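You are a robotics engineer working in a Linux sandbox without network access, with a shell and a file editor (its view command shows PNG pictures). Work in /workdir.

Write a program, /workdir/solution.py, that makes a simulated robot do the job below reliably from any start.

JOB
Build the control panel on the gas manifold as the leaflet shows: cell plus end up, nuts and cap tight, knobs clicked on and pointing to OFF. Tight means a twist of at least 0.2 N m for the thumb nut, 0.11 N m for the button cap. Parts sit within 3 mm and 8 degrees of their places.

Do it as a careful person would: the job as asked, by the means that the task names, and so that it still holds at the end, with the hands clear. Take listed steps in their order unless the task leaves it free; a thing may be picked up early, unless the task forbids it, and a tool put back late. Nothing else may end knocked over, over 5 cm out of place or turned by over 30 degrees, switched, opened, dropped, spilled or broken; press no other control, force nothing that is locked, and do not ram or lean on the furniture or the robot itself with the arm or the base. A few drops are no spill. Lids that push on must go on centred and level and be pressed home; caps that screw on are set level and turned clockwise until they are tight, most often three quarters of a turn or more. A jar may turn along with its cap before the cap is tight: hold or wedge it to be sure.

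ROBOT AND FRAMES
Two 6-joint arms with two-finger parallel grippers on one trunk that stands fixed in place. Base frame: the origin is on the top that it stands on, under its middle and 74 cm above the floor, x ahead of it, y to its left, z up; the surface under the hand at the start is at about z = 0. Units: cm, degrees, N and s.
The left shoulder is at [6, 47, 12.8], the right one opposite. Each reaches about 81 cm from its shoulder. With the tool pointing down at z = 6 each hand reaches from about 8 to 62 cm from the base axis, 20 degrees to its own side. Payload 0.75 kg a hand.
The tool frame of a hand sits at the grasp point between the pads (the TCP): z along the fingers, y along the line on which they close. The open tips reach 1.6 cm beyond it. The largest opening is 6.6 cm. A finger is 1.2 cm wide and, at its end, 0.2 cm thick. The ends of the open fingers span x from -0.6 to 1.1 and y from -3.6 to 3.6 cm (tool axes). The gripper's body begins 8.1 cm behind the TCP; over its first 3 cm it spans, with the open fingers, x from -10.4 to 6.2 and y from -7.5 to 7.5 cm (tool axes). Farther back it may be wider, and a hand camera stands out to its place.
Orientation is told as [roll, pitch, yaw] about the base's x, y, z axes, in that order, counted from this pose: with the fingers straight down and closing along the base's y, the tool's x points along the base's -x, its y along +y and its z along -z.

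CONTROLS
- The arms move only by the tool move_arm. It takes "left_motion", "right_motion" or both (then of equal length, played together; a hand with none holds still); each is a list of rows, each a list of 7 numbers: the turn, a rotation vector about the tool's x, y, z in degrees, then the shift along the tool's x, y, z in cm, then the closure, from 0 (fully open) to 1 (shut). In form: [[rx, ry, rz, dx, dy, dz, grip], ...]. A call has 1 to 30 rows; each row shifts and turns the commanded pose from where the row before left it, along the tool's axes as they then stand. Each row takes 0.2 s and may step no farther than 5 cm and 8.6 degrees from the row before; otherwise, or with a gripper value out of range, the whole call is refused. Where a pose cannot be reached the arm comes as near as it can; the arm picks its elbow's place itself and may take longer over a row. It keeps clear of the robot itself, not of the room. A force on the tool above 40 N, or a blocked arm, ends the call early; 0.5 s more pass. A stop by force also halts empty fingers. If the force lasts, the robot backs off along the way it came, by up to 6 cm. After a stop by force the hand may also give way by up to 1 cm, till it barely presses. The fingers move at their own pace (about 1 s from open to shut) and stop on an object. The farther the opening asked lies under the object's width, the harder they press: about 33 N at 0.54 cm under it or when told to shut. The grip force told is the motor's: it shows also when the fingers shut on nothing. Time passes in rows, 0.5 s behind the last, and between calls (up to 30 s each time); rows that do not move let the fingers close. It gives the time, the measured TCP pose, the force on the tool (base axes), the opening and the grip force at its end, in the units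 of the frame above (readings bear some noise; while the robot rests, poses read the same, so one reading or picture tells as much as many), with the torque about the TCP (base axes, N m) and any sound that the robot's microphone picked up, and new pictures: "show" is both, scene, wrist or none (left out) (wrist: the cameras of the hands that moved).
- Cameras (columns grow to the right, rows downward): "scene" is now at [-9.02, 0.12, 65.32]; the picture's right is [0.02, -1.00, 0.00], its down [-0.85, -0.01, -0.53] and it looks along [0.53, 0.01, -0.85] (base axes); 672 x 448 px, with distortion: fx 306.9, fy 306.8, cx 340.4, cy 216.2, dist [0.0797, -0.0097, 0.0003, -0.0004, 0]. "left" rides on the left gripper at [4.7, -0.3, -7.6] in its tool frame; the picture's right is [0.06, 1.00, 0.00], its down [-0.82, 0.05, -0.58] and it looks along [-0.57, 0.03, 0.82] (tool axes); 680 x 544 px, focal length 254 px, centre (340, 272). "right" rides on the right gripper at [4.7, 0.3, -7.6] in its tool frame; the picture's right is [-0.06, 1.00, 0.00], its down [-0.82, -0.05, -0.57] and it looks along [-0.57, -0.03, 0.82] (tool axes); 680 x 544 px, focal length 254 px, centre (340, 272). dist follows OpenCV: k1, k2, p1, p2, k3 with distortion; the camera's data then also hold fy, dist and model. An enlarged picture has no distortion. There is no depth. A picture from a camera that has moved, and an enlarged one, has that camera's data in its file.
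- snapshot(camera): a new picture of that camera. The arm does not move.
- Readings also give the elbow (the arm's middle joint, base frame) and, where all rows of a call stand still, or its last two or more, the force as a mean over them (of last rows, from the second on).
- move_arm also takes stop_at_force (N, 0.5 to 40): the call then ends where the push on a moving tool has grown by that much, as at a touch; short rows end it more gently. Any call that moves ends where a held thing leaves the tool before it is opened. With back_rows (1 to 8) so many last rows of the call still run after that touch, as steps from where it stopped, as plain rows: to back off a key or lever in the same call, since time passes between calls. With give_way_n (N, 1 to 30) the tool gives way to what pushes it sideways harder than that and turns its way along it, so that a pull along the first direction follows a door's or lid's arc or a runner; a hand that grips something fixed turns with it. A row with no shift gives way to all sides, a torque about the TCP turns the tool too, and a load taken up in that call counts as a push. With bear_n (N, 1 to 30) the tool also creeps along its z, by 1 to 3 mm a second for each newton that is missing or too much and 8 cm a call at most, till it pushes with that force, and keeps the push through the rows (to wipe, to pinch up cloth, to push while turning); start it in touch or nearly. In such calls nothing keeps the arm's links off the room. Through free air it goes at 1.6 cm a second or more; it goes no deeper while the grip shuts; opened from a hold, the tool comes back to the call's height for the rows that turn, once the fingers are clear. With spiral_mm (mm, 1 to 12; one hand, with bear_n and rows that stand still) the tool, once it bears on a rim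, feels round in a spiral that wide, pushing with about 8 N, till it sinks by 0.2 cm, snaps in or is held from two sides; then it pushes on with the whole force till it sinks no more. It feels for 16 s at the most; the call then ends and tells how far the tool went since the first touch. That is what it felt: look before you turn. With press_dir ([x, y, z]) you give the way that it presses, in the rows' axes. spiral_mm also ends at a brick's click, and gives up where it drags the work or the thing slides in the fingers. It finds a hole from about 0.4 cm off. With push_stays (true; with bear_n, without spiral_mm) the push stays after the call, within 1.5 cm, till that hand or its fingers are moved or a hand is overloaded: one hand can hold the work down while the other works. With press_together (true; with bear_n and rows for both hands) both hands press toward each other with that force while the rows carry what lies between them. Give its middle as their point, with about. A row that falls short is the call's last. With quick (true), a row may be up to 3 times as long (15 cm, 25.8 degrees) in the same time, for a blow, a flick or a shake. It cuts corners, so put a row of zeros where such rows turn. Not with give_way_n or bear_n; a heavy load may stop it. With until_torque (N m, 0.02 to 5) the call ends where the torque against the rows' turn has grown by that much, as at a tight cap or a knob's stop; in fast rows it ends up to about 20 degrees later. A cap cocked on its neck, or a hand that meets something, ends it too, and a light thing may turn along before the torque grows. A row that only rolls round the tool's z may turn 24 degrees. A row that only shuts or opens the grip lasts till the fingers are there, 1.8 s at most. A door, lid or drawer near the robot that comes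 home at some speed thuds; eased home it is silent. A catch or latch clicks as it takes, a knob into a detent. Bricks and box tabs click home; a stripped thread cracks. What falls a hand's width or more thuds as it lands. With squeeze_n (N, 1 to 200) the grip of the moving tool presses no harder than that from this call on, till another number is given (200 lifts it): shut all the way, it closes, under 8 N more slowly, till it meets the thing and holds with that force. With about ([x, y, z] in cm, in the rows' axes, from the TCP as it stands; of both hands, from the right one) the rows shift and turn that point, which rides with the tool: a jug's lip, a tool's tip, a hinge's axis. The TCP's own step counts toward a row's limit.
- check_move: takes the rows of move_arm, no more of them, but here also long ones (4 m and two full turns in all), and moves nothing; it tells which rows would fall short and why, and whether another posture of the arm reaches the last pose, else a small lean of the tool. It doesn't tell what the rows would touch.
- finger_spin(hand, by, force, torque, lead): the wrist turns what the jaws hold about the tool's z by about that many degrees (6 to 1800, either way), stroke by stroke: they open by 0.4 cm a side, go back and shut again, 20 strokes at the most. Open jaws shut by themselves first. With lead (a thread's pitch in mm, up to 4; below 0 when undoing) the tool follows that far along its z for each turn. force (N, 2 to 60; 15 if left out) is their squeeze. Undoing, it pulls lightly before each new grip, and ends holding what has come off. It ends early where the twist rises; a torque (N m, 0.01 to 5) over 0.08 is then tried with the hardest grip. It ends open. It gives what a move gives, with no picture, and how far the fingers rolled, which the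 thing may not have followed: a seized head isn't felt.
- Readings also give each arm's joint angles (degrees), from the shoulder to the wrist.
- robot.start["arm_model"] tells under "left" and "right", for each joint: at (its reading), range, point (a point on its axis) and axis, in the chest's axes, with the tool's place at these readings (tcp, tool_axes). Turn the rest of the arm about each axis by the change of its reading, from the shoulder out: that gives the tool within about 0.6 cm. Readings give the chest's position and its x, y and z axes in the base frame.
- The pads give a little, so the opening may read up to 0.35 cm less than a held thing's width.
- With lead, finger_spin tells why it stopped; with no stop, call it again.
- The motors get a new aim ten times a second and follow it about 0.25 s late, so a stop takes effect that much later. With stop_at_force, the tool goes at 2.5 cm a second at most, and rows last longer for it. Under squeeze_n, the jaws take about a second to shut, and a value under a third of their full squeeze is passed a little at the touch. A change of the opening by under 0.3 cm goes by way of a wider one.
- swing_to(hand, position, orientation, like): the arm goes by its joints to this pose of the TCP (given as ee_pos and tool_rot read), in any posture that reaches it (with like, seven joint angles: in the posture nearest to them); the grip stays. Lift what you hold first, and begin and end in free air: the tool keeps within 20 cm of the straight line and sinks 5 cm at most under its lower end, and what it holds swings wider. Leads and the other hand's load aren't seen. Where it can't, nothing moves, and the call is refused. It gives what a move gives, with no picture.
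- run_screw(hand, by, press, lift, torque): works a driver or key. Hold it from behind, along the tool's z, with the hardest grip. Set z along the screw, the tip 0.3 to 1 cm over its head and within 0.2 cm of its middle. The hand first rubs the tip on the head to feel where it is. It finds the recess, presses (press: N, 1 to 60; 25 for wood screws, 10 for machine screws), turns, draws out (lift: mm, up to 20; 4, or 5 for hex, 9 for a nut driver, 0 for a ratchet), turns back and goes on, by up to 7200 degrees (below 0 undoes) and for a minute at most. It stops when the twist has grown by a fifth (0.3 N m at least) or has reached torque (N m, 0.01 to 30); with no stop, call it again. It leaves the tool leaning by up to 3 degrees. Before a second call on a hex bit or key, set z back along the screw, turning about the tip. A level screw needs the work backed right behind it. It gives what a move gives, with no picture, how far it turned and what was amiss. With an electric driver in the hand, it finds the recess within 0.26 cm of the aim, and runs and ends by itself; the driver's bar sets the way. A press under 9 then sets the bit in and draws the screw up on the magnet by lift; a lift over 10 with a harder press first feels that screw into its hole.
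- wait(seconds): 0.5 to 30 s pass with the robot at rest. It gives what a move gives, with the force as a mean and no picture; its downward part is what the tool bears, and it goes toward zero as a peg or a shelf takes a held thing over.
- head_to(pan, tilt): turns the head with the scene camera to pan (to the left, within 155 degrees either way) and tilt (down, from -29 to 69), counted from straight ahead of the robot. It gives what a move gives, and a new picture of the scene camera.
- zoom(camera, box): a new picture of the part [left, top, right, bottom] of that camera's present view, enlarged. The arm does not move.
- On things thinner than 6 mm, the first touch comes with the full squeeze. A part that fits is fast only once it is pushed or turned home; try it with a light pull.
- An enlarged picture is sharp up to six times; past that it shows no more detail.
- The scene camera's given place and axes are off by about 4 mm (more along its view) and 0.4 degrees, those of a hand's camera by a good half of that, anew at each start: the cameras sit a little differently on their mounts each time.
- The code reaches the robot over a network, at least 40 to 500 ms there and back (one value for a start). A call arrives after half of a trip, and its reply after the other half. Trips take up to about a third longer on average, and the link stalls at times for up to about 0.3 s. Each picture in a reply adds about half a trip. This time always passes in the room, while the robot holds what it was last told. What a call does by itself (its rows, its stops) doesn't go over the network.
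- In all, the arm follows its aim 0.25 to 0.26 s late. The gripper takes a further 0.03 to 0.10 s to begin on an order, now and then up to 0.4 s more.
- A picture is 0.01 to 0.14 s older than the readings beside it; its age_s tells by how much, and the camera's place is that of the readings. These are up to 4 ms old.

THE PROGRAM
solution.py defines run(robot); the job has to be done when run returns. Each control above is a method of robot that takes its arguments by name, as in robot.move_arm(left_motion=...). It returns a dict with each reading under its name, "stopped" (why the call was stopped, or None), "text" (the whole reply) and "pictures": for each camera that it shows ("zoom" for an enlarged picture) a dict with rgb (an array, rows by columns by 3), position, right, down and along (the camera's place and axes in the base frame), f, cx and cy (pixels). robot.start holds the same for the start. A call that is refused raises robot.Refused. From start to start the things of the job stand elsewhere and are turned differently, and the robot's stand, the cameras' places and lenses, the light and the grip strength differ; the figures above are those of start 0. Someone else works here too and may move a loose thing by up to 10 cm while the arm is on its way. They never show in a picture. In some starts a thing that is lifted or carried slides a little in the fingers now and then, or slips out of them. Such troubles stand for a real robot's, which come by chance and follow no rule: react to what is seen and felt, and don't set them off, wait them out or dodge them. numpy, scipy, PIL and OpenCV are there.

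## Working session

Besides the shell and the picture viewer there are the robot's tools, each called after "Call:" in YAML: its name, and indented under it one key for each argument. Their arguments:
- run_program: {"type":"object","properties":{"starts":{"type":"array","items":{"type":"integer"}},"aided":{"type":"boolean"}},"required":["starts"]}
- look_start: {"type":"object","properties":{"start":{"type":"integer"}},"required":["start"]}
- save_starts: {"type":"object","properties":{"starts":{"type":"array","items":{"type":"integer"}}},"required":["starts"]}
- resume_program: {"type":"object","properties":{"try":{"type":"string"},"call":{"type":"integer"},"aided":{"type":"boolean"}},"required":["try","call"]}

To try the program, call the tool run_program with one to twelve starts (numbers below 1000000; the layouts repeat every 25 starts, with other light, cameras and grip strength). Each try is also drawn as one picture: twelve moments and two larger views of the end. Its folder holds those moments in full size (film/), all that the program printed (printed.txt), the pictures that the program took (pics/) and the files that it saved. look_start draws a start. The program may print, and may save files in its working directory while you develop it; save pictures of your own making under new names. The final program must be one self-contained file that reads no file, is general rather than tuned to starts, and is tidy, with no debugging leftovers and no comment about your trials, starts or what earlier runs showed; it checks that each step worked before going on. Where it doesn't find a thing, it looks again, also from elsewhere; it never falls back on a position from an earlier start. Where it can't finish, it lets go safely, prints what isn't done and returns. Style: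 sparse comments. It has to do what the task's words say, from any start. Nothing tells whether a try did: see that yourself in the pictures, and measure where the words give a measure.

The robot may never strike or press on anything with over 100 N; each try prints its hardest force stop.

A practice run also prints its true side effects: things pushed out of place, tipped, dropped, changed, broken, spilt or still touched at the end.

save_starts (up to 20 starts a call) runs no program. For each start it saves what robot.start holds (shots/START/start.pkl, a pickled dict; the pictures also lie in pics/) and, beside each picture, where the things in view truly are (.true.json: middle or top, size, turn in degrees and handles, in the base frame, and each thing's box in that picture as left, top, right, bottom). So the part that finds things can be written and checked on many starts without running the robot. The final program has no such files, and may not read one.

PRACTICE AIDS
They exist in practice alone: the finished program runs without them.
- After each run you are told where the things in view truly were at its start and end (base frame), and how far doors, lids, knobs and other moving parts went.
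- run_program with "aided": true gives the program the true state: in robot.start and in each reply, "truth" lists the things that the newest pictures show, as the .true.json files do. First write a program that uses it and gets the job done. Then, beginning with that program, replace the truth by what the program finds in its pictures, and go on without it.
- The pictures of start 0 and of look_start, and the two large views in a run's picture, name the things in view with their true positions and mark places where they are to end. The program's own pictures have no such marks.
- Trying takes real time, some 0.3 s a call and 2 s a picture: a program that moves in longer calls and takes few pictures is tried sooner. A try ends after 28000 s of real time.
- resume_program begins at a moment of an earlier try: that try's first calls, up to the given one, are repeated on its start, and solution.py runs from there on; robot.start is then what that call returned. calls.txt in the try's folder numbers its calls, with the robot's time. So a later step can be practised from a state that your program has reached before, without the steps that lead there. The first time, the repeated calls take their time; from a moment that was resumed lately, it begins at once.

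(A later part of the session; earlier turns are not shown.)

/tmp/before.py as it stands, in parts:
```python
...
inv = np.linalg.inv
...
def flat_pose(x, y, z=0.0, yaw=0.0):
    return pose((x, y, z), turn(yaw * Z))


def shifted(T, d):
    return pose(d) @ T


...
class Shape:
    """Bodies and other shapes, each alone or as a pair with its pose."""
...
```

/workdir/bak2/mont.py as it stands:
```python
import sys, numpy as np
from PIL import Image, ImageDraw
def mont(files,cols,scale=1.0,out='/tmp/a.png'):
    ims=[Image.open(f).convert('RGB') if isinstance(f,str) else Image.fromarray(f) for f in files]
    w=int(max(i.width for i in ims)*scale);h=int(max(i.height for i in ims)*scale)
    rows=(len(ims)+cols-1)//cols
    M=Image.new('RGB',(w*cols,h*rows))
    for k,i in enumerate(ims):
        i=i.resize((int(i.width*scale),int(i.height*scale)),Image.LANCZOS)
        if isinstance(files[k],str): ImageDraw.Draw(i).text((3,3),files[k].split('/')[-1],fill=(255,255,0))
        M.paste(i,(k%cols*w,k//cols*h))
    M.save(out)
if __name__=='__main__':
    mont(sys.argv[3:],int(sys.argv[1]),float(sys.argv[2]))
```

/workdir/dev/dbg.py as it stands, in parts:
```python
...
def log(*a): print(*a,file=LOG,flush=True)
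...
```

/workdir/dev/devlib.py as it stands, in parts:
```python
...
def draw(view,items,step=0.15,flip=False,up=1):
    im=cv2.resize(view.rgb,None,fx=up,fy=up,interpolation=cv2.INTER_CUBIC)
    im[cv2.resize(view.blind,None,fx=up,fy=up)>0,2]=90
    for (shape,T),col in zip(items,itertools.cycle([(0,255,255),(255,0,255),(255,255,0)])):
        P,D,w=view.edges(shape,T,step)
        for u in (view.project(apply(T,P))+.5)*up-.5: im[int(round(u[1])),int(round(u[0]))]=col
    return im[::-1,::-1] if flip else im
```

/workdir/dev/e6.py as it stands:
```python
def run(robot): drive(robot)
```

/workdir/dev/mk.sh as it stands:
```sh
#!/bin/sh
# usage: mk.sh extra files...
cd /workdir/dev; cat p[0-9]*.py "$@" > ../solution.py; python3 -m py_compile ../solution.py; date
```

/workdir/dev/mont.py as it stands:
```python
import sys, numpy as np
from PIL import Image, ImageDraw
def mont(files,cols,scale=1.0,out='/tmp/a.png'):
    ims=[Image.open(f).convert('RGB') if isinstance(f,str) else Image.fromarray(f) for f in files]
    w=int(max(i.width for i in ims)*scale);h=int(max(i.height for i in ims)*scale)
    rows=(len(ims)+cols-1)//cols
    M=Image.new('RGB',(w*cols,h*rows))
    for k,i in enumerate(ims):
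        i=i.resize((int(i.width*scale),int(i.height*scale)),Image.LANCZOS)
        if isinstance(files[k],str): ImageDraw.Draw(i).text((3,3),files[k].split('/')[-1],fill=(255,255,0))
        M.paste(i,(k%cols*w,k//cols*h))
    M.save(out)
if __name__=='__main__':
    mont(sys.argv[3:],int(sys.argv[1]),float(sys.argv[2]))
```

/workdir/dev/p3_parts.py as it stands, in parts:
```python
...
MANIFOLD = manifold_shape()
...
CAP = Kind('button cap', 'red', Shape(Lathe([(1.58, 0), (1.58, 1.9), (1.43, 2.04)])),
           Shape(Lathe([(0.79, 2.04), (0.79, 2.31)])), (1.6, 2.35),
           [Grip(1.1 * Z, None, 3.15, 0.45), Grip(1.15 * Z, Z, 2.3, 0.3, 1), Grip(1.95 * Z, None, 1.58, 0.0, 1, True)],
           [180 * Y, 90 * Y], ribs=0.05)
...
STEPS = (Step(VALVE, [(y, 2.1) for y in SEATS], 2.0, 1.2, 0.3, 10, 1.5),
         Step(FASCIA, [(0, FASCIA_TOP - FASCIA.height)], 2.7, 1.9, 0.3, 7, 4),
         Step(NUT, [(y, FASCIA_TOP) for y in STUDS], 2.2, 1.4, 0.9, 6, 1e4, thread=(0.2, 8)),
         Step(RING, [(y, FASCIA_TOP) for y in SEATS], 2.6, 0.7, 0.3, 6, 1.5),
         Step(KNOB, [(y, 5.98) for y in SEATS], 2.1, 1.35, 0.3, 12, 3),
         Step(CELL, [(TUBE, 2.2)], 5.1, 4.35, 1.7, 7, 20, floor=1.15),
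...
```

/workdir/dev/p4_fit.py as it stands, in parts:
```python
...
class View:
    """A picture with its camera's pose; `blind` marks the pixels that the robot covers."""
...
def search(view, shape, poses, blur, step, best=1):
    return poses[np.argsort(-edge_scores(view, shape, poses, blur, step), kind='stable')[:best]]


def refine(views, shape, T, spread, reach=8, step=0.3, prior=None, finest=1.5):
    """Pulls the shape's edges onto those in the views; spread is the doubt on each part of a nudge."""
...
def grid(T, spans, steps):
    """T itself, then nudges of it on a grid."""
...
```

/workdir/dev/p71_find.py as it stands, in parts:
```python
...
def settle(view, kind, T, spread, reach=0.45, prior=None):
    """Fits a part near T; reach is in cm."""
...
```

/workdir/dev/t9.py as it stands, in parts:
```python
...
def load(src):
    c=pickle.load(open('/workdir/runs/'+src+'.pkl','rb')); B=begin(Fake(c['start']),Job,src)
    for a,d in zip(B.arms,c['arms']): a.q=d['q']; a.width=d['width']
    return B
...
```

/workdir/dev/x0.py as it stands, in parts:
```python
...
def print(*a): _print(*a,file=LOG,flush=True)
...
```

View /tmp/a.png

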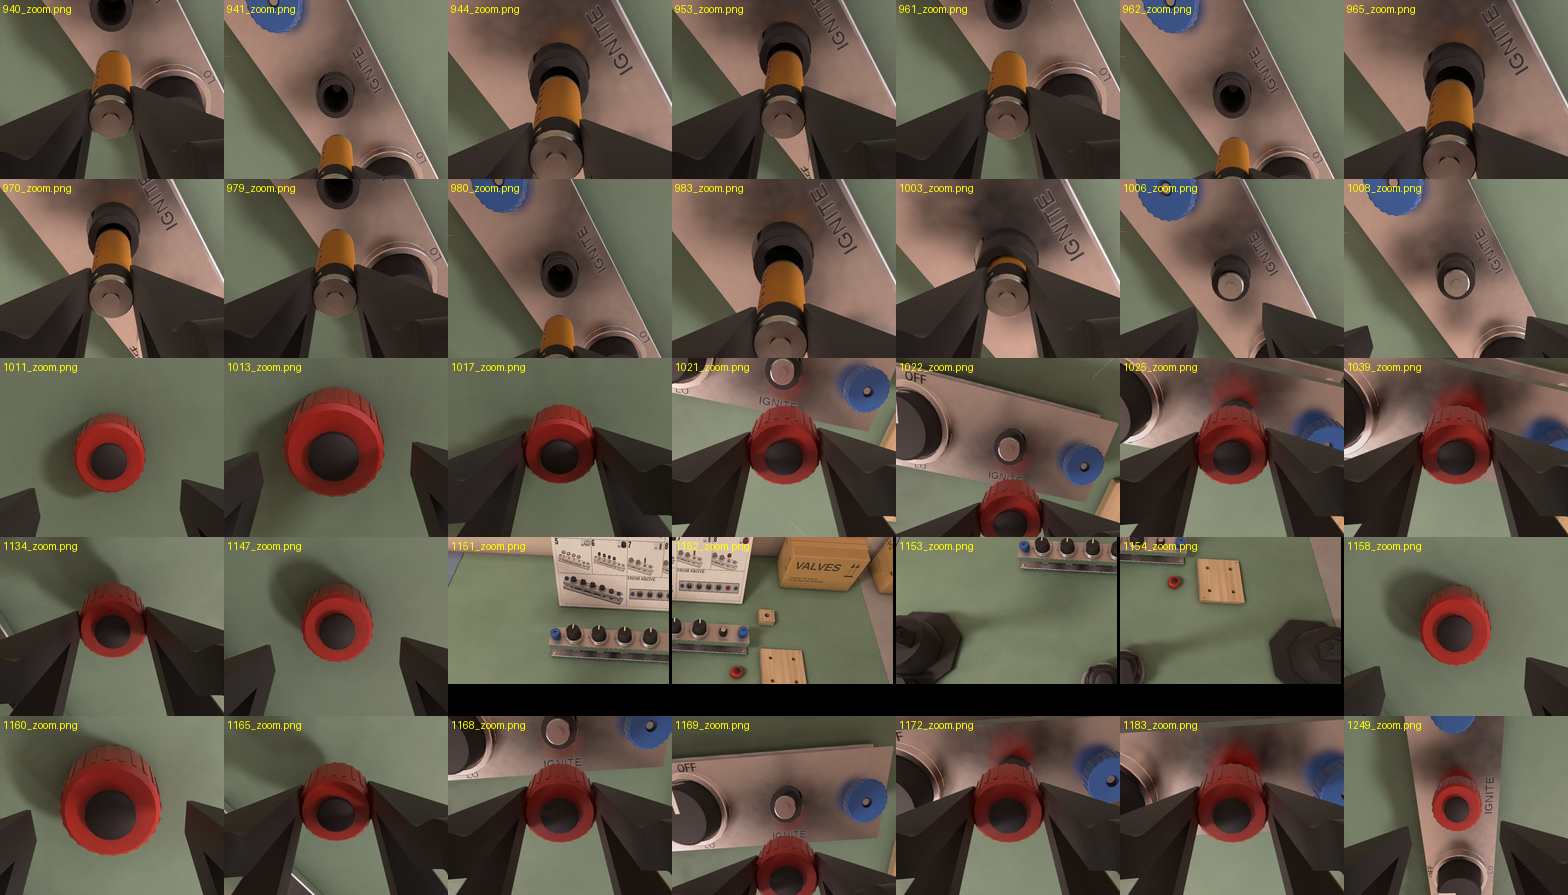

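```bash
cd /workdir/runs; python3 - <<'E'
import glob,re,numpy as np
for f in sorted(glob.glob('03[017]_*/log.txt')+glob.glob('029_*/log.txt')):
    L=[l for l in open(f) if 'inserted cell' in l]
    print(f.split('/')[0],len(L),' | '.join(re.sub(r'\s+',' ',l.split('inserted cell')[1].strip())[:36] for l in L))
E
```

```text
029_start26 1 [ 0.03 -0.01 0.96 -0.36 -0.35 -0.08]
029_start37 1 [-0.07 -0. 0.79 -0.02 -0.4 -0.22] []
029_start38 1 [ 0.02 -0.01 1.04 -0.06 -0.13 -0.15]
029_start39 1 [-0.1 -0.09 1.07 -1.07 1.65 -0.25] [
029_start40 1 [ 0.02 -0.02 0.92 0.15 -0.08 0.08] [
029_start41 1 [ 0.03 -0.01 1.05 -0.42 -0.02 -0.01]
029_start43 1 [ 0.03 -0.03 0.93 -0.6 0.14 -0.03] [
029_start44 1 [-0.02 -0.07 0.96 -1.79 1.36 0.16] [
029_start50 2 [0.11 0.13 4.28 0.38 0.53 0.22] [] | [-0.09 -0.04 1.1 0.05 -0.22 -0.07] [
029_start53 1 [ 0.09 -0. 1. -0.38 0.05 0.21] []
029_start54 1 [ 0.05 0.05 1.1 -0.01 0.03 0.25] []
029_start61 1 [-0.02 0.02 0.96 0.5 0.13 0.42] []
030_start52 2 [-0.01 0.16 4.38 0.17 0.37 0.18] [] | [ 0.02 -0. 1.06 0.17 -0.1 0.04] []
030_start55 1 [-0.01 0.03 0.97 -0.38 0.04 -0.58] [
030_start56 1 [-0.01 0.09 1.02 -0.32 -0.08 0.14] [
030_start57 1 [ 0.05 -0.02 0.99 0.12 0.2 0.03] []
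030_start58 1 [ 0.03 0.01 1.07 -0.57 0.35 0.11] []
030_start59 1 [ 0.05 0.01 1.08 0.01 0.35 -0.15] []
030_start60 1 [-0. 0.03 0.9 -0.43 0.51 -0.14] []
030_start65 1 [-0.05 0.1 0.98 0.1 0.32 -0.25] []
030_start66 1 [ 0.04 -0.03 1. -0.64 -0.21 0.08] []
030_start67 1 [-0.06 0.03 1.02 -0.01 0.03 -0.23] [
030_start69 1 [-0.07 0.02 1.11 -0.29 0.15 0.36] []
030_start79 1 [ 0.01 0.08 0.89 0.04 -0.03 -0.11] [
031_start100 1 [-0.01 0.02 1.04 -0.39 -0.46 -0.13] 
031_start101 1 [-0.07 -0. 1.08 -0.69 0.47 -0.24] []
031_start103 1 [-0. -0.02 0.98 -0.76 0.29 -0.29] []
031_start104 2 [0.18 0.18 4.27 0.25 0.01 0.14] [] | [ 0.06 -0.02 0.96 -0.54 0.52 0.09] [
031_start106 0 
031_start107 1 [ 0.05 0.03 1. -0.11 0.02 0.37] []
031_start111 1 [0.01 0.07 1.1 0.05 0.29 0.23] []
031_start112 1 [-0.06 -0.04 0.95 -0.36 -0.37 0.23] 
031_start113 1 [ 0.07 0.01 1.06 -0.19 -0.2 0.06] []
031_start114 0 
031_start116 0 
031_start118 1 [ 0.03 -0.07 0.86 -0.1 0.26 -0.11] [
037_start127 2 [ 0.1 0.34 4.25 0.15 0.45 -0.07] [] | [ 0.05 0.09 1.07 -0.28 0.24 0.37] []
037_start130 3 [-0.08 -0.1 2.26 -3.26 2.68 0.62] [] | [ 0.18 0.11 4.4 0.15 0.04 -0.04] [] | [-0.08 0.01 1.08 -0.18 0.24 -0.25] [
037_start131 1 [-0.01 -0.06 1.05 -0.09 0.38 0.03] [
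037_start132 1 [ 0. -0.02 0.98 -0.47 0.29 0.19] []
037_start133 1 [ 0.04 0.03 1.08 -0.34 0.31 0.02] []
037_start134 1 [ 0.04 -0.04 1.05 -0.63 0.09 0.31] [
037_start135 1 [ 0.01 -0.01 0.91 -0.14 -0.11 0.09] 
037_start137 1 [ 0.04 -0.08 0.83 -0.33 -0.24 -0.11]
037_start139 1 [-0.04 0.01 1.1 0. 0.03 0.01] []
037_start140 1 [-0.06 -0.04 1.06 -0.21 -0.19 -0.12]
037_start216 3 [ 0.06 0.13 4.45 0.09 0.17 -0.02] [] | [ 0.15 0.13 4.47 -0.08 0.06 -0.03] [ | [ 0. -0.04 1.09 0.14 0.62 -0.24] []
037_start241 1 [-0.06 -0.01 0.84 0.51 -0.18 -0.19] 
```

```bash
cd /workdir/runs; python3 - <<'E'
import glob,re,numpy as np
for f in sorted(glob.glob('03[017]_*/log.txt')+glob.glob('029_*/log.txt')):
    out=[];on=False
    for l in open(f):
        if 'inserted button cap' in l: on=True; out.append('INS '+re.sub(r'\s+',' ',l.split('cap')[1].strip())[:20])
        elif on and ' stroke ' in l: out.append('s')
        elif on and ' wrench ' in l: out.append('w'+'/'.join(l.split('wrench')[1].split()[:2]))
        elif on and 'fitted' in l: out.append('fit '+re.sub(r'\s+',' ',l.split('cap')[1].strip())[:26]); on=False
    print(f.split('/')[0],' '.join(out))
E
cat ../dev/t9.py; cat ../dev/devlib.py; cat ../dev/t4.py
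```

```text
029_start26 INS [-0. -0.06 0.22 0.18 s s s w36/0.35 fit 0.92 [-0.05 -0.14 0.03 0.5
029_start37 INS [0.05 0.03 0.58 0.23 s s s s w30/0.46 fit 0.93 [ 0.05 -0.12 0.01 0.4
029_start38 INS [ 0.06 -0.06 0.72 0. s s s s s w24/0.02 s w24/0.04 s w24/0.05 s w24/0.04 INS [ 0.04 -0.02 -0.17 0 s w6/0.45 fit 0.91 [-0.06 -0.03 0.03 0.2
029_start39 INS [ 0.16 0.15 0.62 0.8 s s s s w45/0.35 fit 0.91 [ 0.02 -0.02 -0.13 -0
029_start40 INS [ 0.17 0.1 0.63 0.29 s s s s s w24/0.05 s w12/0.36 fit 0.92 [ 0. -0.08 0.03 0.54 
029_start41 INS [ 0.19 0.18 0.63 0.4 s s s s w18/0.39 fit 0.93 [-0.03 -0.08 0.02 0.4
029_start43 INS [ 0.18 -0.04 0.63 0. s s s s s w18/0.43 fit 0.91 [-0.01 -0.07 0. 0.37 
029_start44 INS [-0.01 -0.03 0.6 0.4 s s s w9/0.34 fit 0.93 [-0.06 -0.11 0.05 0.6
029_start50 INS [ 0.11 0.02 0.62 0.3 s s s s w15/0.61 fit 0.92 [-0.03 -0.09 0.06 0.3
029_start53 INS [-0. 0.01 0.19 0.21  s s s w15/0.35 fit 0.92 [ 0.04 -0.1 0.03 0.42
029_start54 INS [-0.13 -0.07 0.22 0. s s s w27/0.47 fit 0.92 [-0.06 -0.03 0.04 0.2
029_start61 INS [-0.01 0.1 0.58 0.21 s s s s w33/0.4 fit 0.92 [ 0.04 -0.1 0.01 0.53
030_start52 INS [ 0.14 0.21 0.63 0.6 s s s s s w24/0.06 s w15/0.36 fit 0.95 [ 0.02 -0.06 0.06 0.1
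030_start55 INS [ 0.16 0.14 0.63 0.2 s s s s w18/0.42 fit 0.92 [ 0.06 -0.05 0.04 0.4
030_start56 INS [ 0.05 0.09 0.5 -0.0 s s s s w18/0.35 fit 0.92 [-0.07 -0.16 0.02 0.5
030_start57 INS [-0.07 -0.05 0.25 0. s s s w21/0.43 fit 0.92 [ 0.03 0.01 -0.11 0.4
030_start58 INS [ 0.02 0.07 0.55 -0. s s s s w18/0.35 fit 0.92 [ 0.04 -0.08 0.04 0.5
030_start59 INS [-0. 0.01 0.65 -0.01 s s s s w21/0.38 fit 0.93 [-0.05 -0.06 0.04 0.5
030_start60 INS [ 0.11 0.03 0.59 0.0 s s s s w21/0.44 fit 0.91 [-0.08 -0.18 0.02 0.5
030_start65 INS [-0.05 0.03 0.18 0.4 s s s w24/0.4 fit 0.92 [ 0.02 -0.13 0.04 0.6
030_start66 INS [-0.02 -0.06 0.21 0. s s s w18/0.35 fit 0.91 [ 0.03 -0.05 0.02 0.3
030_start67 INS [0.08 0.07 0.67 0.6  s s s s s w24/0.07 s w24/0.05 s w48/0.38 fit 0.9 [-0. 0.02 0.01 -0.06 -
030_start69 INS [-0.07 -0.1 0.18 0.2 s s s w18/0.33 fit 0.93 [-0.08 -0.12 0.07 0.4
030_start79 INS [0.11 0.07 0.62 0.95 s s s s s w24/0.05 s w24/0.06 s w24/0.03 s w21/0.37 fit 0.91 [ 0. -0.01 0.05 0.11 
031_start100 INS [0.01 0.01 0.6 0.32  s s s s w21/0.39 fit 0.9 [-0.07 -0.11 0.04 0.28
031_start101 INS [ 0.17 0.19 0.64 0.6 s s s s s w6/0.38 fit 0.93 [-0.07 -0.04 0.08 0.0
031_start103 INS [-0.09 -0.03 0.23 0. s s s w18/0.44 fit 0.91 [-0.04 -0.07 0.02 0.5
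031_start104 INS [ 0.1 0.1 0.67 0.26  s s s s w27/0.38 fit 0.92 [-0.07 -0.03 0.06 0.2
031_start106 
031_start107 INS [-0.1 -0.02 0.24 0.2 s s s w21/0.36 fit 0.92 [-0.06 -0.12 0.02 0.4
031_start111 INS [-0.04 -0.03 0.16 0. s s s w39/0.36 fit 0.91 [-0.04 -0.02 -0.03 -0
031_start112 INS [0.03 0.16 0.54 0.9  s s s s s w24/0.04 s w24/0.33 fit 0.92 [-0.01 -0.09 0.02 0.3
031_start113 INS [-0.07 -0.05 0.37 0. s s s w18/0.51 fit 0.92 [-0.1 0.01 0.04 0.38 
031_start114 
031_start116 
031_start118 INS [-0.02 -0.06 0.26 0. s s s w24/0.38 fit 0.91 [-0.11 -0.13 0.04 0.4
037_start127 INS [-0.09 -0.05 0.13 0. s s s w12/0.42 fit 0.92 [ 0.03 -0.04 0.02 0.2
037_start130 INS [ 0.01 0.15 0.62 0.1 s s s s w15/0.45 fit 0.92 [-0.09 -0.05 -0. 0.45
037_start131 INS [ 0.03 -0.01 0.22 0. s s s w15/0.44 fit 0.93 [ 0.03 0.02 0.05 0.51
037_start132 INS [-0.04 -0.06 0.18 0. s s s w21/0.42 fit 0.92 [-0.02 -0.01 -0.1 0.3
037_start133 INS [0.21 0.09 0.66 0.49 s s s s s w24/0.04 s w24/0.03 s w24/0.03 s w24/0.01 INS [0.07 0.07 0.59 0.77 s s s s w15/0.41 fit 0.92 [ 0.02 -0.02 0.04 0.5
037_start134 INS [ 0. -0.03 0.17 0.73 s s s w15/0.38 fit 0.92 [ 0.02 -0.09 -0.11 0.
037_start135 INS [ 0.1 0.16 0.68 0.21 s s s s s w24/0.05 s w24/0.03 s w18/0.37 fit 0.91 [-0.08 -0.04 0.08 0.1
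037_start137 INS [ 0.09 0. 0.26 0.1 0 s s s w18/0.38 fit 0.92 [ 0.08 -0.09 0.04 0.3
037_start139 INS [ 0.07 -0.04 0.65 0. s s s s w30/0.36 fit 0.92 [-0.01 0.01 0.05 0.47
037_start140 INS [ 0.01 0. 0.24 0.06  s s s w18/0.39 fit 0.91 [ 0. 0.01 -0.17 0.36 
037_start216 INS [0.09 0.12 0.63 0.13 s s s s w15/0.43 fit 0.93 [-0.01 -0.03 0.09 0.1
037_start241 INS [ 0.09 -0.13 0.6 -0. s s s s w12/0.35 fit 0.92 [ 0.01 -0.09 0.04 0.4
from devlib import *
exec(open('dbg.py').read().replace("open('log.txt','w')","sys.stdout").replace('KEEP=True','KEEP=False'))
class Fake:
    Refused=Exception
    def __init__(s,start): s.start=start
def load(src):
    c=pickle.load(open('/workdir/runs/'+src+'.pkl','rb')); B=begin(Fake(c['start']),Job,src)
    for a,d in zip(B.arms,c['arms']): a.q=d['q']; a.width=d['width']
    return B
if __name__=='__main__':
    B=load('018_start11/ck_105'); arm=B.arms[1]; print(arm.tool[:3,3],arm.q)
    th=[t for t in B.loose if t.kind is VALVE and abs(t.middle[1]+10.6)<1][0]; step=STEPS[0]
    leg=plan(B.terrain(th),th,B.manifold@np.array(B.open_places(step)),1.5,lambda s:np.zeros(s))
    goal=arm.raised(th.T@leg.grasp.T,6.5); print(goal,arm.joints_for(goal),arm.joints_for(th.T@leg.grasp.T))
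    for h in(0,2,4,8): T=arm.raised(goal,h); print(h,arm.joints_for(T),B.terrain().room(T[None],finger_points(3.7),1),B.terrain().room(T[None],PALM.cloud(2.),1.5))
import pickle, glob, json, sys, os, time
from PIL import Image
from mont import mont
HERE=os.path.dirname(os.path.abspath(__file__))
for _f in sorted(glob.glob(HERE+'/p[0-9]*.py')): exec(compile(open(_f).read(),_f,'exec'))
np.set_printoptions(precision=2, suppress=True, linewidth=220)
def draw(view,items,step=0.15,flip=False,up=1):
    im=cv2.resize(view.rgb,None,fx=up,fy=up,interpolation=cv2.INTER_CUBIC)
    im[cv2.resize(view.blind,None,fx=up,fy=up)>0,2]=90
    for (shape,T),col in zip(items,itertools.cycle([(0,255,255),(255,0,255),(255,255,0)])):
        P,D,w=view.edges(shape,T,step)
        for u in (view.project(apply(T,P))+.5)*up-.5: im[int(round(u[1])),int(round(u[0]))]=col
    return im[::-1,::-1] if flip else im
from devlib import *
def ld(run,n):
    tag,d,Ts=pickle.load(open(f'../runs/{run}/n%03d.pkl'%n,'rb')); v=View(dict(rgb=d['rgb'],f=d['f'],cx=d['c'][0],cy=d['c'][1]),d['camera']); v.__dict__.update(d); return v,Ts
if __name__=='__main__':
  ims=[]
  for n in(5,12,19,28,22,23):
    v,Ts=ld('012_start2',n); g=(255*(v.rgb/255.)**.6).astype(np.uint8)[::-1,::-1]; ims.append(g[60:500,120:560])
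  mont(ims,3,1)
```

```bash
cd /workdir/runs; python3 - <<'E'
import glob,re,numpy as np
def show(run,key,n=1):
    L=open(run+'/log.txt').read().split('\n')
    idx=[i for i,l in enumerate(L) if 'inserted '+key in l][:n]
    for i in idx:
        j=max(k for k in range(i) if ' hover ' in L[k])
        print('==',run); print('\n'.join(re.sub(r' +',' ',l)[:130] for l in L[j-1:min(i+1,j+16)]))
for r in ('029_start50','030_start52','031_start104','037_start127'): show(r,'cell')
show('037_start216','cell',2)
for r in ('029_start38','037_start133','030_start79'): show(r,'button cap')
E
```

```text
== 029_start50
1577.8 #161 mouth 0.87 [-0.04 -0.03 -0. 0. 0. 0. ]
1577.8 hover [-0.12 0.09 0.1 -0.02 0.26 -0.01] [0.3 0.8 0.7]
1581.1 step [ 0.11 0.15 4.79 0.47 -0.01 -0.1 ] [-0.9 0.2 0.7] False
1582.4 step [-0.06 0. 4.65 -0.01 0.38 0.3 ] [-1.9 -0.9 -0.1] True
1583.6 step [-0.06 -0.01 4.65 0. 0.38 -0. ] [-1.6 -1.7 -0.6] True
1585.0 step [ 0.05 -0.03 4.63 -0.09 0.18 0.01] [-0.5 -1.8 -0.7] True
1586.3 step [ 0.09 0.08 4.62 0.2 0.15 -0.1 ] [-0.2 0.6 0.3] True
1587.8 step [-0.08 0.03 4.54 0.16 0.51 -0.11] [-1.1 0.2 -0.6] True
1589.0 step [ 0.1 -0.06 4.47 -0.01 0.24 -0.09] [ 0.1 -0.6 0.3] False
1590.3 step [0.15 0.13 4.25 0.33 0.14 0.22] [ 0.9 -0.7 11.8] False
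1590.3 lowered [0.15 0.13 4.25 0.33 0.14 0.22] [ 0.9 -0.7 11.8] 8 5
1590.3 #162 hand 0.89 [ 0.03 0.03 -0.04 -0.31 0.24 0. ] 1.25
1590.3 inserted cell [0.11 0.13 4.28 0.38 0.53 0.22] []
== 030_start52
1210.7 #151 mouth 0.95 [-0.03 -0.03 0. -0. 0. -0. ]
1210.7 hover [-0.03 -0.1 0.01 -0.18 -0.09 -0.17] [0.5 0.2 0.2]
1213.0 step [-0. -0.06 4.72 -0.4 0.48 -0.13] [ 0.4 -1.2 -0.5] False
1214.1 step [ 0.05 0.02 4.53 -0.15 0.31 -0.13] [0.3 1.5 1.5] True
1215.1 step [-0.06 -0.04 4.5 -0.26 0.51 0.17] [0.2 0.5 1.2] True
1216.4 step [ 0.07 -0.11 4.5 -0.43 0.25 -0.23] [-0.6 -0.5 0.1] True
1217.4 step [ 0.06 -0.07 4.49 -0.29 0.28 -0.13] [-0.7 -0.3 -0.1] True
1218.5 step [ 0.07 -0.05 4.47 -0.29 0.28 -0.13] [ 0.5 -0.3 1.1] True
1219.5 step [-0.01 0.18 4.45 0.18 0.45 0.38] [0.2 0.4 1. ] False
1220.5 step [-0.01 0.17 4.35 0.27 0.39 0.18] [-0.3 1.8 9.8] False
1220.5 lowered [-0.01 0.17 4.35 0.27 0.39 0.18] [-0.3 1.8 9.8] 8 5
1220.5 #152 hand 0.92 [ 0.02 -0. -0.03 0.07 0.07 -0. ] 1.27
1220.5 inserted cell [-0.01 0.16 4.38 0.17 0.37 0.18] []
== 031_start104
1392.3 #169 mouth 0.92 [-0.05 -0.04 -0. 0. 0. 0. ]
1392.3 hover [-0.12 -0.06 -0. -0.04 0.34 -0.12] [-0.5 -0.1 0.5]
1394.7 step [ 0.04 0.11 4.88 0.11 -0.13 0. ] [0.6 1.2 1.7] False
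1395.8 step [ 0.1 0.09 4.62 0.12 -0.14 0.17] [0.6 0.9 1.2] False
1396.8 step [ 0.07 0.06 4.56 0.05 -0.07 0.17] [0.8 0.8 1.1] True
1397.9 step [-0.03 -0.2 4.4 -0.6 0.19 -0.3 ] [-1.5 -0.2 0.1] True
1398.9 step [-0.06 -0.1 4.37 -0.36 0.38 -0.01] [ 0. -0.5 -0.5] True
1399.9 step [-0.06 -0.1 4.36 -0.35 0.38 0.09] [-1.7 -0.3 0.1] True
1401.0 step [ 0.12 0.07 4.34 0.05 -0.07 0.05] [0.5 0.6 0.2] True
1402.0 step [ 0.2 0.16 4.32 0.19 -0.22 0.13] [1.2 0.2 0.9] False
1403.0 step [ 0.2 0.17 4.27 0.18 -0.22 0.13] [ 0.5 -1.4 9.8] False
1403.0 lowered [ 0.2 0.17 4.27 0.18 -0.22 0.13] [ 0.5 -1.4 9.8] 9 5
1403.0 #170 hand 0.88 [ 0.01 0.02 -0. -0.21 0.12 -0.01] 1.25
1403.0 inserted cell [0.18 0.18 4.27 0.25 0.01 0.14] []
== 037_start127
1308.1 #151 mouth 0.88 [-0.03 -0.06 -0. 0. 0. 0. ]
1308.1 hover [-0. -0.13 -0.05 -0.26 0.15 -0.23] [0.6 0. 1.3]
1310.8 step [ 0.09 0.12 4.78 0.1 -0.05 -0.17] [0. 0.1 1.2] False
1312.0 step [ 0.1 -0.09 4.64 -0.4 -0.07 -0.07] [0. 0. 0.4] True
1313.2 step [ 0.19 0.04 4.59 -0.15 -0.24 -0.17] [0.1 1. 1.4] True
1314.3 step [ 0.03 0.01 4.55 -0.15 0.12 0.13] [-0.4 -0.6 0.1] True
1315.5 step [ 0.1 0.17 4.39 0.18 -0.1 -0.07] [0.5 0.3 1.1] False
1316.6 step [ 0.01 0.14 4.34 0.21 0.12 -0.07] [1. 1.1 0.6] True
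1317.8 step [ 0.09 0.32 4.25 0.6 -0.02 -0.16] [0.2 0.7 1.6] False
1319.0 step [ 0.16 0.4 4.21 0.76 -0.13 -0.06] [-0.2 0.2 13.3] False
1319.0 lowered [ 0.16 0.4 4.21 0.76 -0.13 -0.06] [-0.2 0.2 13.3] 8 4
1319.0 #152 hand 0.9 [ 0.08 0.02 -0.04 -0.2 0.81 0.02] 1.25
1319.0 inserted cell [ 0.1 0.34 4.25 0.15 0.45 -0.07] []
== 037_start216
1503.8 #167 mouth 0.89 [-0.06 -0.05 0. 0. 0. 0. ]
1503.8 hover [-0.05 -0.02 0.15 0.05 -0.16 -0.25] [1. 1. 1.6]
1505.3 step [ 0.1 0.12 4.77 0.09 -0.01 -0.24] [1.7 0.6 0.7] False
1506.5 step [-0.02 -0.01 4.65 -0.12 0.22 -0.04] [1.1 0.3 0.5] True
1507.7 step [ 0.01 0.02 4.52 -0.11 0.22 -0.03] [ 0.4 -0.6 1.2] False
1508.9 step [ 0.08 0.13 4.41 0.02 0.08 -0.02] [0.1 0.6 7.4] False
1508.9 lowered [ 0.08 0.13 4.41 0.02 0.08 -0.02] [0.1 0.6 7.4] 4 1
1508.9 #168 hand 0.95 [ 0.02 0.01 -0.04 -0.11 0.01 -0. ] 1.26
1508.9 inserted cell [ 0.06 0.13 4.45 0.09 0.17 -0.02] []
== 037_start216
1522.5 #171 mouth 0.76 [-0.04 -0.07 0. -0. -0. -0. ]
1522.5 hover [-0.05 -0.25 -0.07 -0.24 0.14 0.05] [0.5 0.3 1.5]
1527.6 step [-0.03 -0.06 4.54 -0.45 0.16 -0.05] [1.4 0.3 1. ] True
1528.8 step [ 0.04 0.01 4.57 -0.38 0.09 -0.05] [-2.3 -2.9 -0.6] True
1529.9 step [ 0.2 0.14 4.58 -0.04 -0.27 -0.04] [-0.4 0.4 0.7] False
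1531.1 step [ 0.15 0.13 4.46 -0.03 -0.13 -0.03] [1.5 1.8 5.7] True
1532.2 step [ 0.14 0.12 4.46 -0.03 -0.13 -0.03] [ 0.8 -1.7 5.7] False
1533.4 step [ 0.17 0.15 4.46 0.03 -0.2 -0.03] [-0.4 -0.2 9.8] False
1533.4 lowered [ 0.17 0.15 4.46 0.03 -0.2 -0.03] [-0.4 -0.2 9.8] 6 3
1533.4 #172 hand 0.94 [ 0.03 0.01 -0.01 -0.1 0.26 0. ] 1.26
1533.4 inserted cell [ 0.15 0.13 4.47 -0.08 0.06 -0.03] []
== 029_start38
1359.5 #174 hand 0.98 [ 0.01 0. -0.01 -0.01 0.13 0. ] 3.05
1359.5 hover [-0.09 -0.06 -0.12 -0.03 0.15 0.1 ] [1.2 0.5 1.3]
1363.8 step [ 0.16 0.06 1.96 0.08 -0.37 -0.11] [1.4 1.2 0.7] False
1364.8 step [ 0.09 0.12 1.77 0.32 -0.21 -0.21] [0.8 1. 1.4] False
1365.8 step [-0. 0.03 1.5 0.07 0.04 0.18] [0.2 1.3 0.9] False
1366.8 step [ 0.03 -0.1 1.28 -0.07 -0.13 -0.03] [1.4 0.5 1.9] False
1367.8 step [ 0.01 -0.09 1.01 -0.17 -0.11 -0.14] [1.1 0.3 2. ] False
1368.8 step [ 0.07 -0.08 0.79 -0.08 -0.14 -0.14] [0.6 0.7 1.7] False
1369.9 step [ 0.07 -0.06 0.71 -0. -0.26 -0.15] [1.1 1.3 6.9] False
1369.9 lowered [ 0.07 -0.06 0.71 -0. -0.26 -0.15] [1.1 1.3 6.9] 7 0
1369.9 #175 hand 0.98 [-0.01 -0. -0.01 -0. -0.78 0. ] 3.05
1369.9 inserted button cap [ 0.06 -0.06 0.72 0.2 0.5 -0.15] []
== 037_start133
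1408.2 #185 hand 0.97 [-0. 0. 0. -0.08 -0.01 -0.01] 3.06
1408.2 hover [-0.11 -0.02 0.06 -0. -0.05 0.1 ] [-0.9 -1.1 0.2]
1412.2 step [ 0.12 0.13 1.76 0.46 -0.19 -0.07] [-1.1 0.1 0.4] False
1413.2 step [ 0.06 0.05 1.51 0.29 -0.03 -0.07] [0.3 2. 0.7] False
1414.2 step [ 0.08 -0.11 1.42 -0.12 -0.01 0.12] [-1.5 -1.1 -0.2] True
1415.1 step [ 0.02 -0.02 1.39 0.19 0.33 0.12] [-2.4 -2.3 -1. ] True
1416.1 step [ 0.07 -0.04 1.26 0.1 0.36 0.12] [-2. -1.5 0.1] False
1417.1 step [0.17 0.05 1.18 0.42 0.05 0.14] [0.2 0.5 1.9] False
1418.1 step [0.23 0.11 1.02 0.52 0.03 0.14] [1.2 0.6 1.2] False
1419.0 step [0.21 0.11 0.73 0.43 0.06 0.15] [1.1 0.8 1.1] False
1420.0 step [0.21 0.09 0.66 0.52 0.03 0.16] [ 0.1 -0.4 10.2] False
1420.0 lowered [0.21 0.09 0.66 0.52 0.03 0.16] [ 0.1 -0.4 10.2] 9 2
1420.0 #186 hand 0.97 [ 0. 0. -0. -0.04 -0.02 -0.02] 3.09
1420.0 inserted button cap [0.21 0.09 0.66 0.49 0.06 0.17] []
== 030_start79
1820.7 #190 hand 0.99 [-0. 0. 0. -0.08 0.03 0.02] 3.03
1820.7 hover [-0.09 -0.06 -0.15 -0.47 0.1 0.02] [0.9 0.7 1.8]
1825.2 step [ 0.03 0.07 1.97 0.27 0.27 -0.05] [-0.2 -0.3 1.1] False
1826.5 step [0.11 0.04 1.76 0.12 0.1 0.02] [0. 0.5 1. ] False
1827.8 step [-0.05 0.01 1.41 0.1 0.41 -0.02] [0.4 0. 1.9] False
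1829.0 step [-0.02 -0.05 1.39 -0.11 0.37 0.17] [ 0.9 -0.7 0.4] True
1830.3 step [-0.04 -0.09 1.37 -0.11 0.37 0.17] [0.2 0. 1.3] True
1831.6 step [-0.04 -0.05 1.34 -0.04 0.35 -0.23] [ 0.2 -0.6 0.9] True
1832.9 step [-0.01 0.06 1.3 0.24 0.26 -0.33] [-0.6 -1.1 1. ] True
1834.2 step [0.04 0.01 1.25 0.06 0.21 0.26] [2.1 1. 0.7] True
1835.4 step [0.06 0.02 1.21 0.12 0.08 0.25] [ 0.3 -0.5 1.2] False
1836.7 step [ 0.04 -0.02 1.01 0.21 0.04 0.23] [0.4 1.8 1. ] False
1838.0 step [ 0.11 0.03 0.9 0.37 -0.12 0.22] [0.7 0.9 1.7] False
1839.2 step [0.11 0.03 0.63 0.3 0.01 0.19] [1.1 1.1 4.1] False
1840.5 step [ 0.16 0.05 0.59 0.36 -0.12 0.19] [-0.3 -0.9 6.8] False
1840.5 lowered [ 0.16 0.05 0.59 0.36 -0.12 0.19] [-0.3 -0.9 6.8] 13 5
1840.5 #191 hand 0.97 [-0.05 -0. -0.03 -0.03 -2.35 0. ] 2.99
```

```bash
cd /workdir/dev; grep -il crack ../runs/0[23]*/log.txt | head; cat > t47.py <<'E'
from devlib import *
def pic(p):
    d=json.load(open(p+'.json')); d['rgb']=np.array(Image.open(p+'.png').convert('RGB')); return d
print({k:v for k,v in json.load(open('../runs/038_start21/pics/1249_zoom.json')).items()})
ims=[]
for s,(mx,my) in {20:(40.2,-0.2),21:(35.2,4.8),22:(40.2,-0.2),311:(35.2,4.8)}.items():
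    f=sorted(glob.glob(f'../runs/038_start{s}/pics/*_zoom.png'),key=lambda f:int(f.split('/')[-1].split('_')[0]))[-1][:-4]
    d=pic(f)
    v=View(dict(rgb=d['rgb'],f=d['f'],cx=d['cx'],cy=d['cy'],**{k:np.array(d[k]) for k in('position','right','down','along')}))
    site=STEPS[-1].places[0]
    asm=Shape((Shape(MANIFOLD,*[(st.kind.shape,T) for st in STEPS[1:5] for T in st.places]),inv(site)))
    guess=flat_pose(mx,my)@site
    c=search(v,CAP.shape,grid(guess,[3,3,0,0,0,0],[0.1]*6),3,0.15)[0]
    v.cover=[(CAP.shape,c)]
    st=search(v,asm,grid(c,[0.4,0.4,0.6,0,0,6],[0.1,0.1,0.3,1,1,1.5]),3,0.15)[0]
    fit=refine([v],asm,st,[0.5,0.5,1,4,4,4],8,0.12)
    v.cover=[]
    fs=[settle(v,CAP,shifted(fit.T,h*Z),[0.1,0.1,0.5,1,1,0.01],0.25) for h in(0,0.3,0.6)]
    b=max(fs,key=lambda f:f.share)
    print(s,round(fit.share,2),round(b.share,2),(inv(fit.T)@b.T)[:3,3])
    ims.append(draw(v,[(asm,fit.T),(CAP.shape,b.T)]))
mont(ims,4,0.55)
E
python3 t47.py
```

```text
{'position': [34.61, -12.79, 20.65], 'right': [-0.9969, 0.0646, -0.0446], 'down': [0.0274, 0.8196, 0.5722], 'along': [0.0736, 0.5692, -0.8189], 'f': 666.3, 'cx': 349.2, 'cy': 472.8, 'age_s': 0.047}
20 0.85 0.91 [-0.07 -0.06  0.09]
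21 0.87 0.92 [-0.05 -0.08  0.05]
22 0.57 0.91 [-0.14 -0.01  0.01]
311 0.78 0.88 [ 0.01 -0.03  0.01]
```

```bash
cd /workdir/dev; ./mk.sh dbg.py e6.py; wc -l ../solution.py
```

```text
2141 ../solution.py
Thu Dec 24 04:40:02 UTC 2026
```

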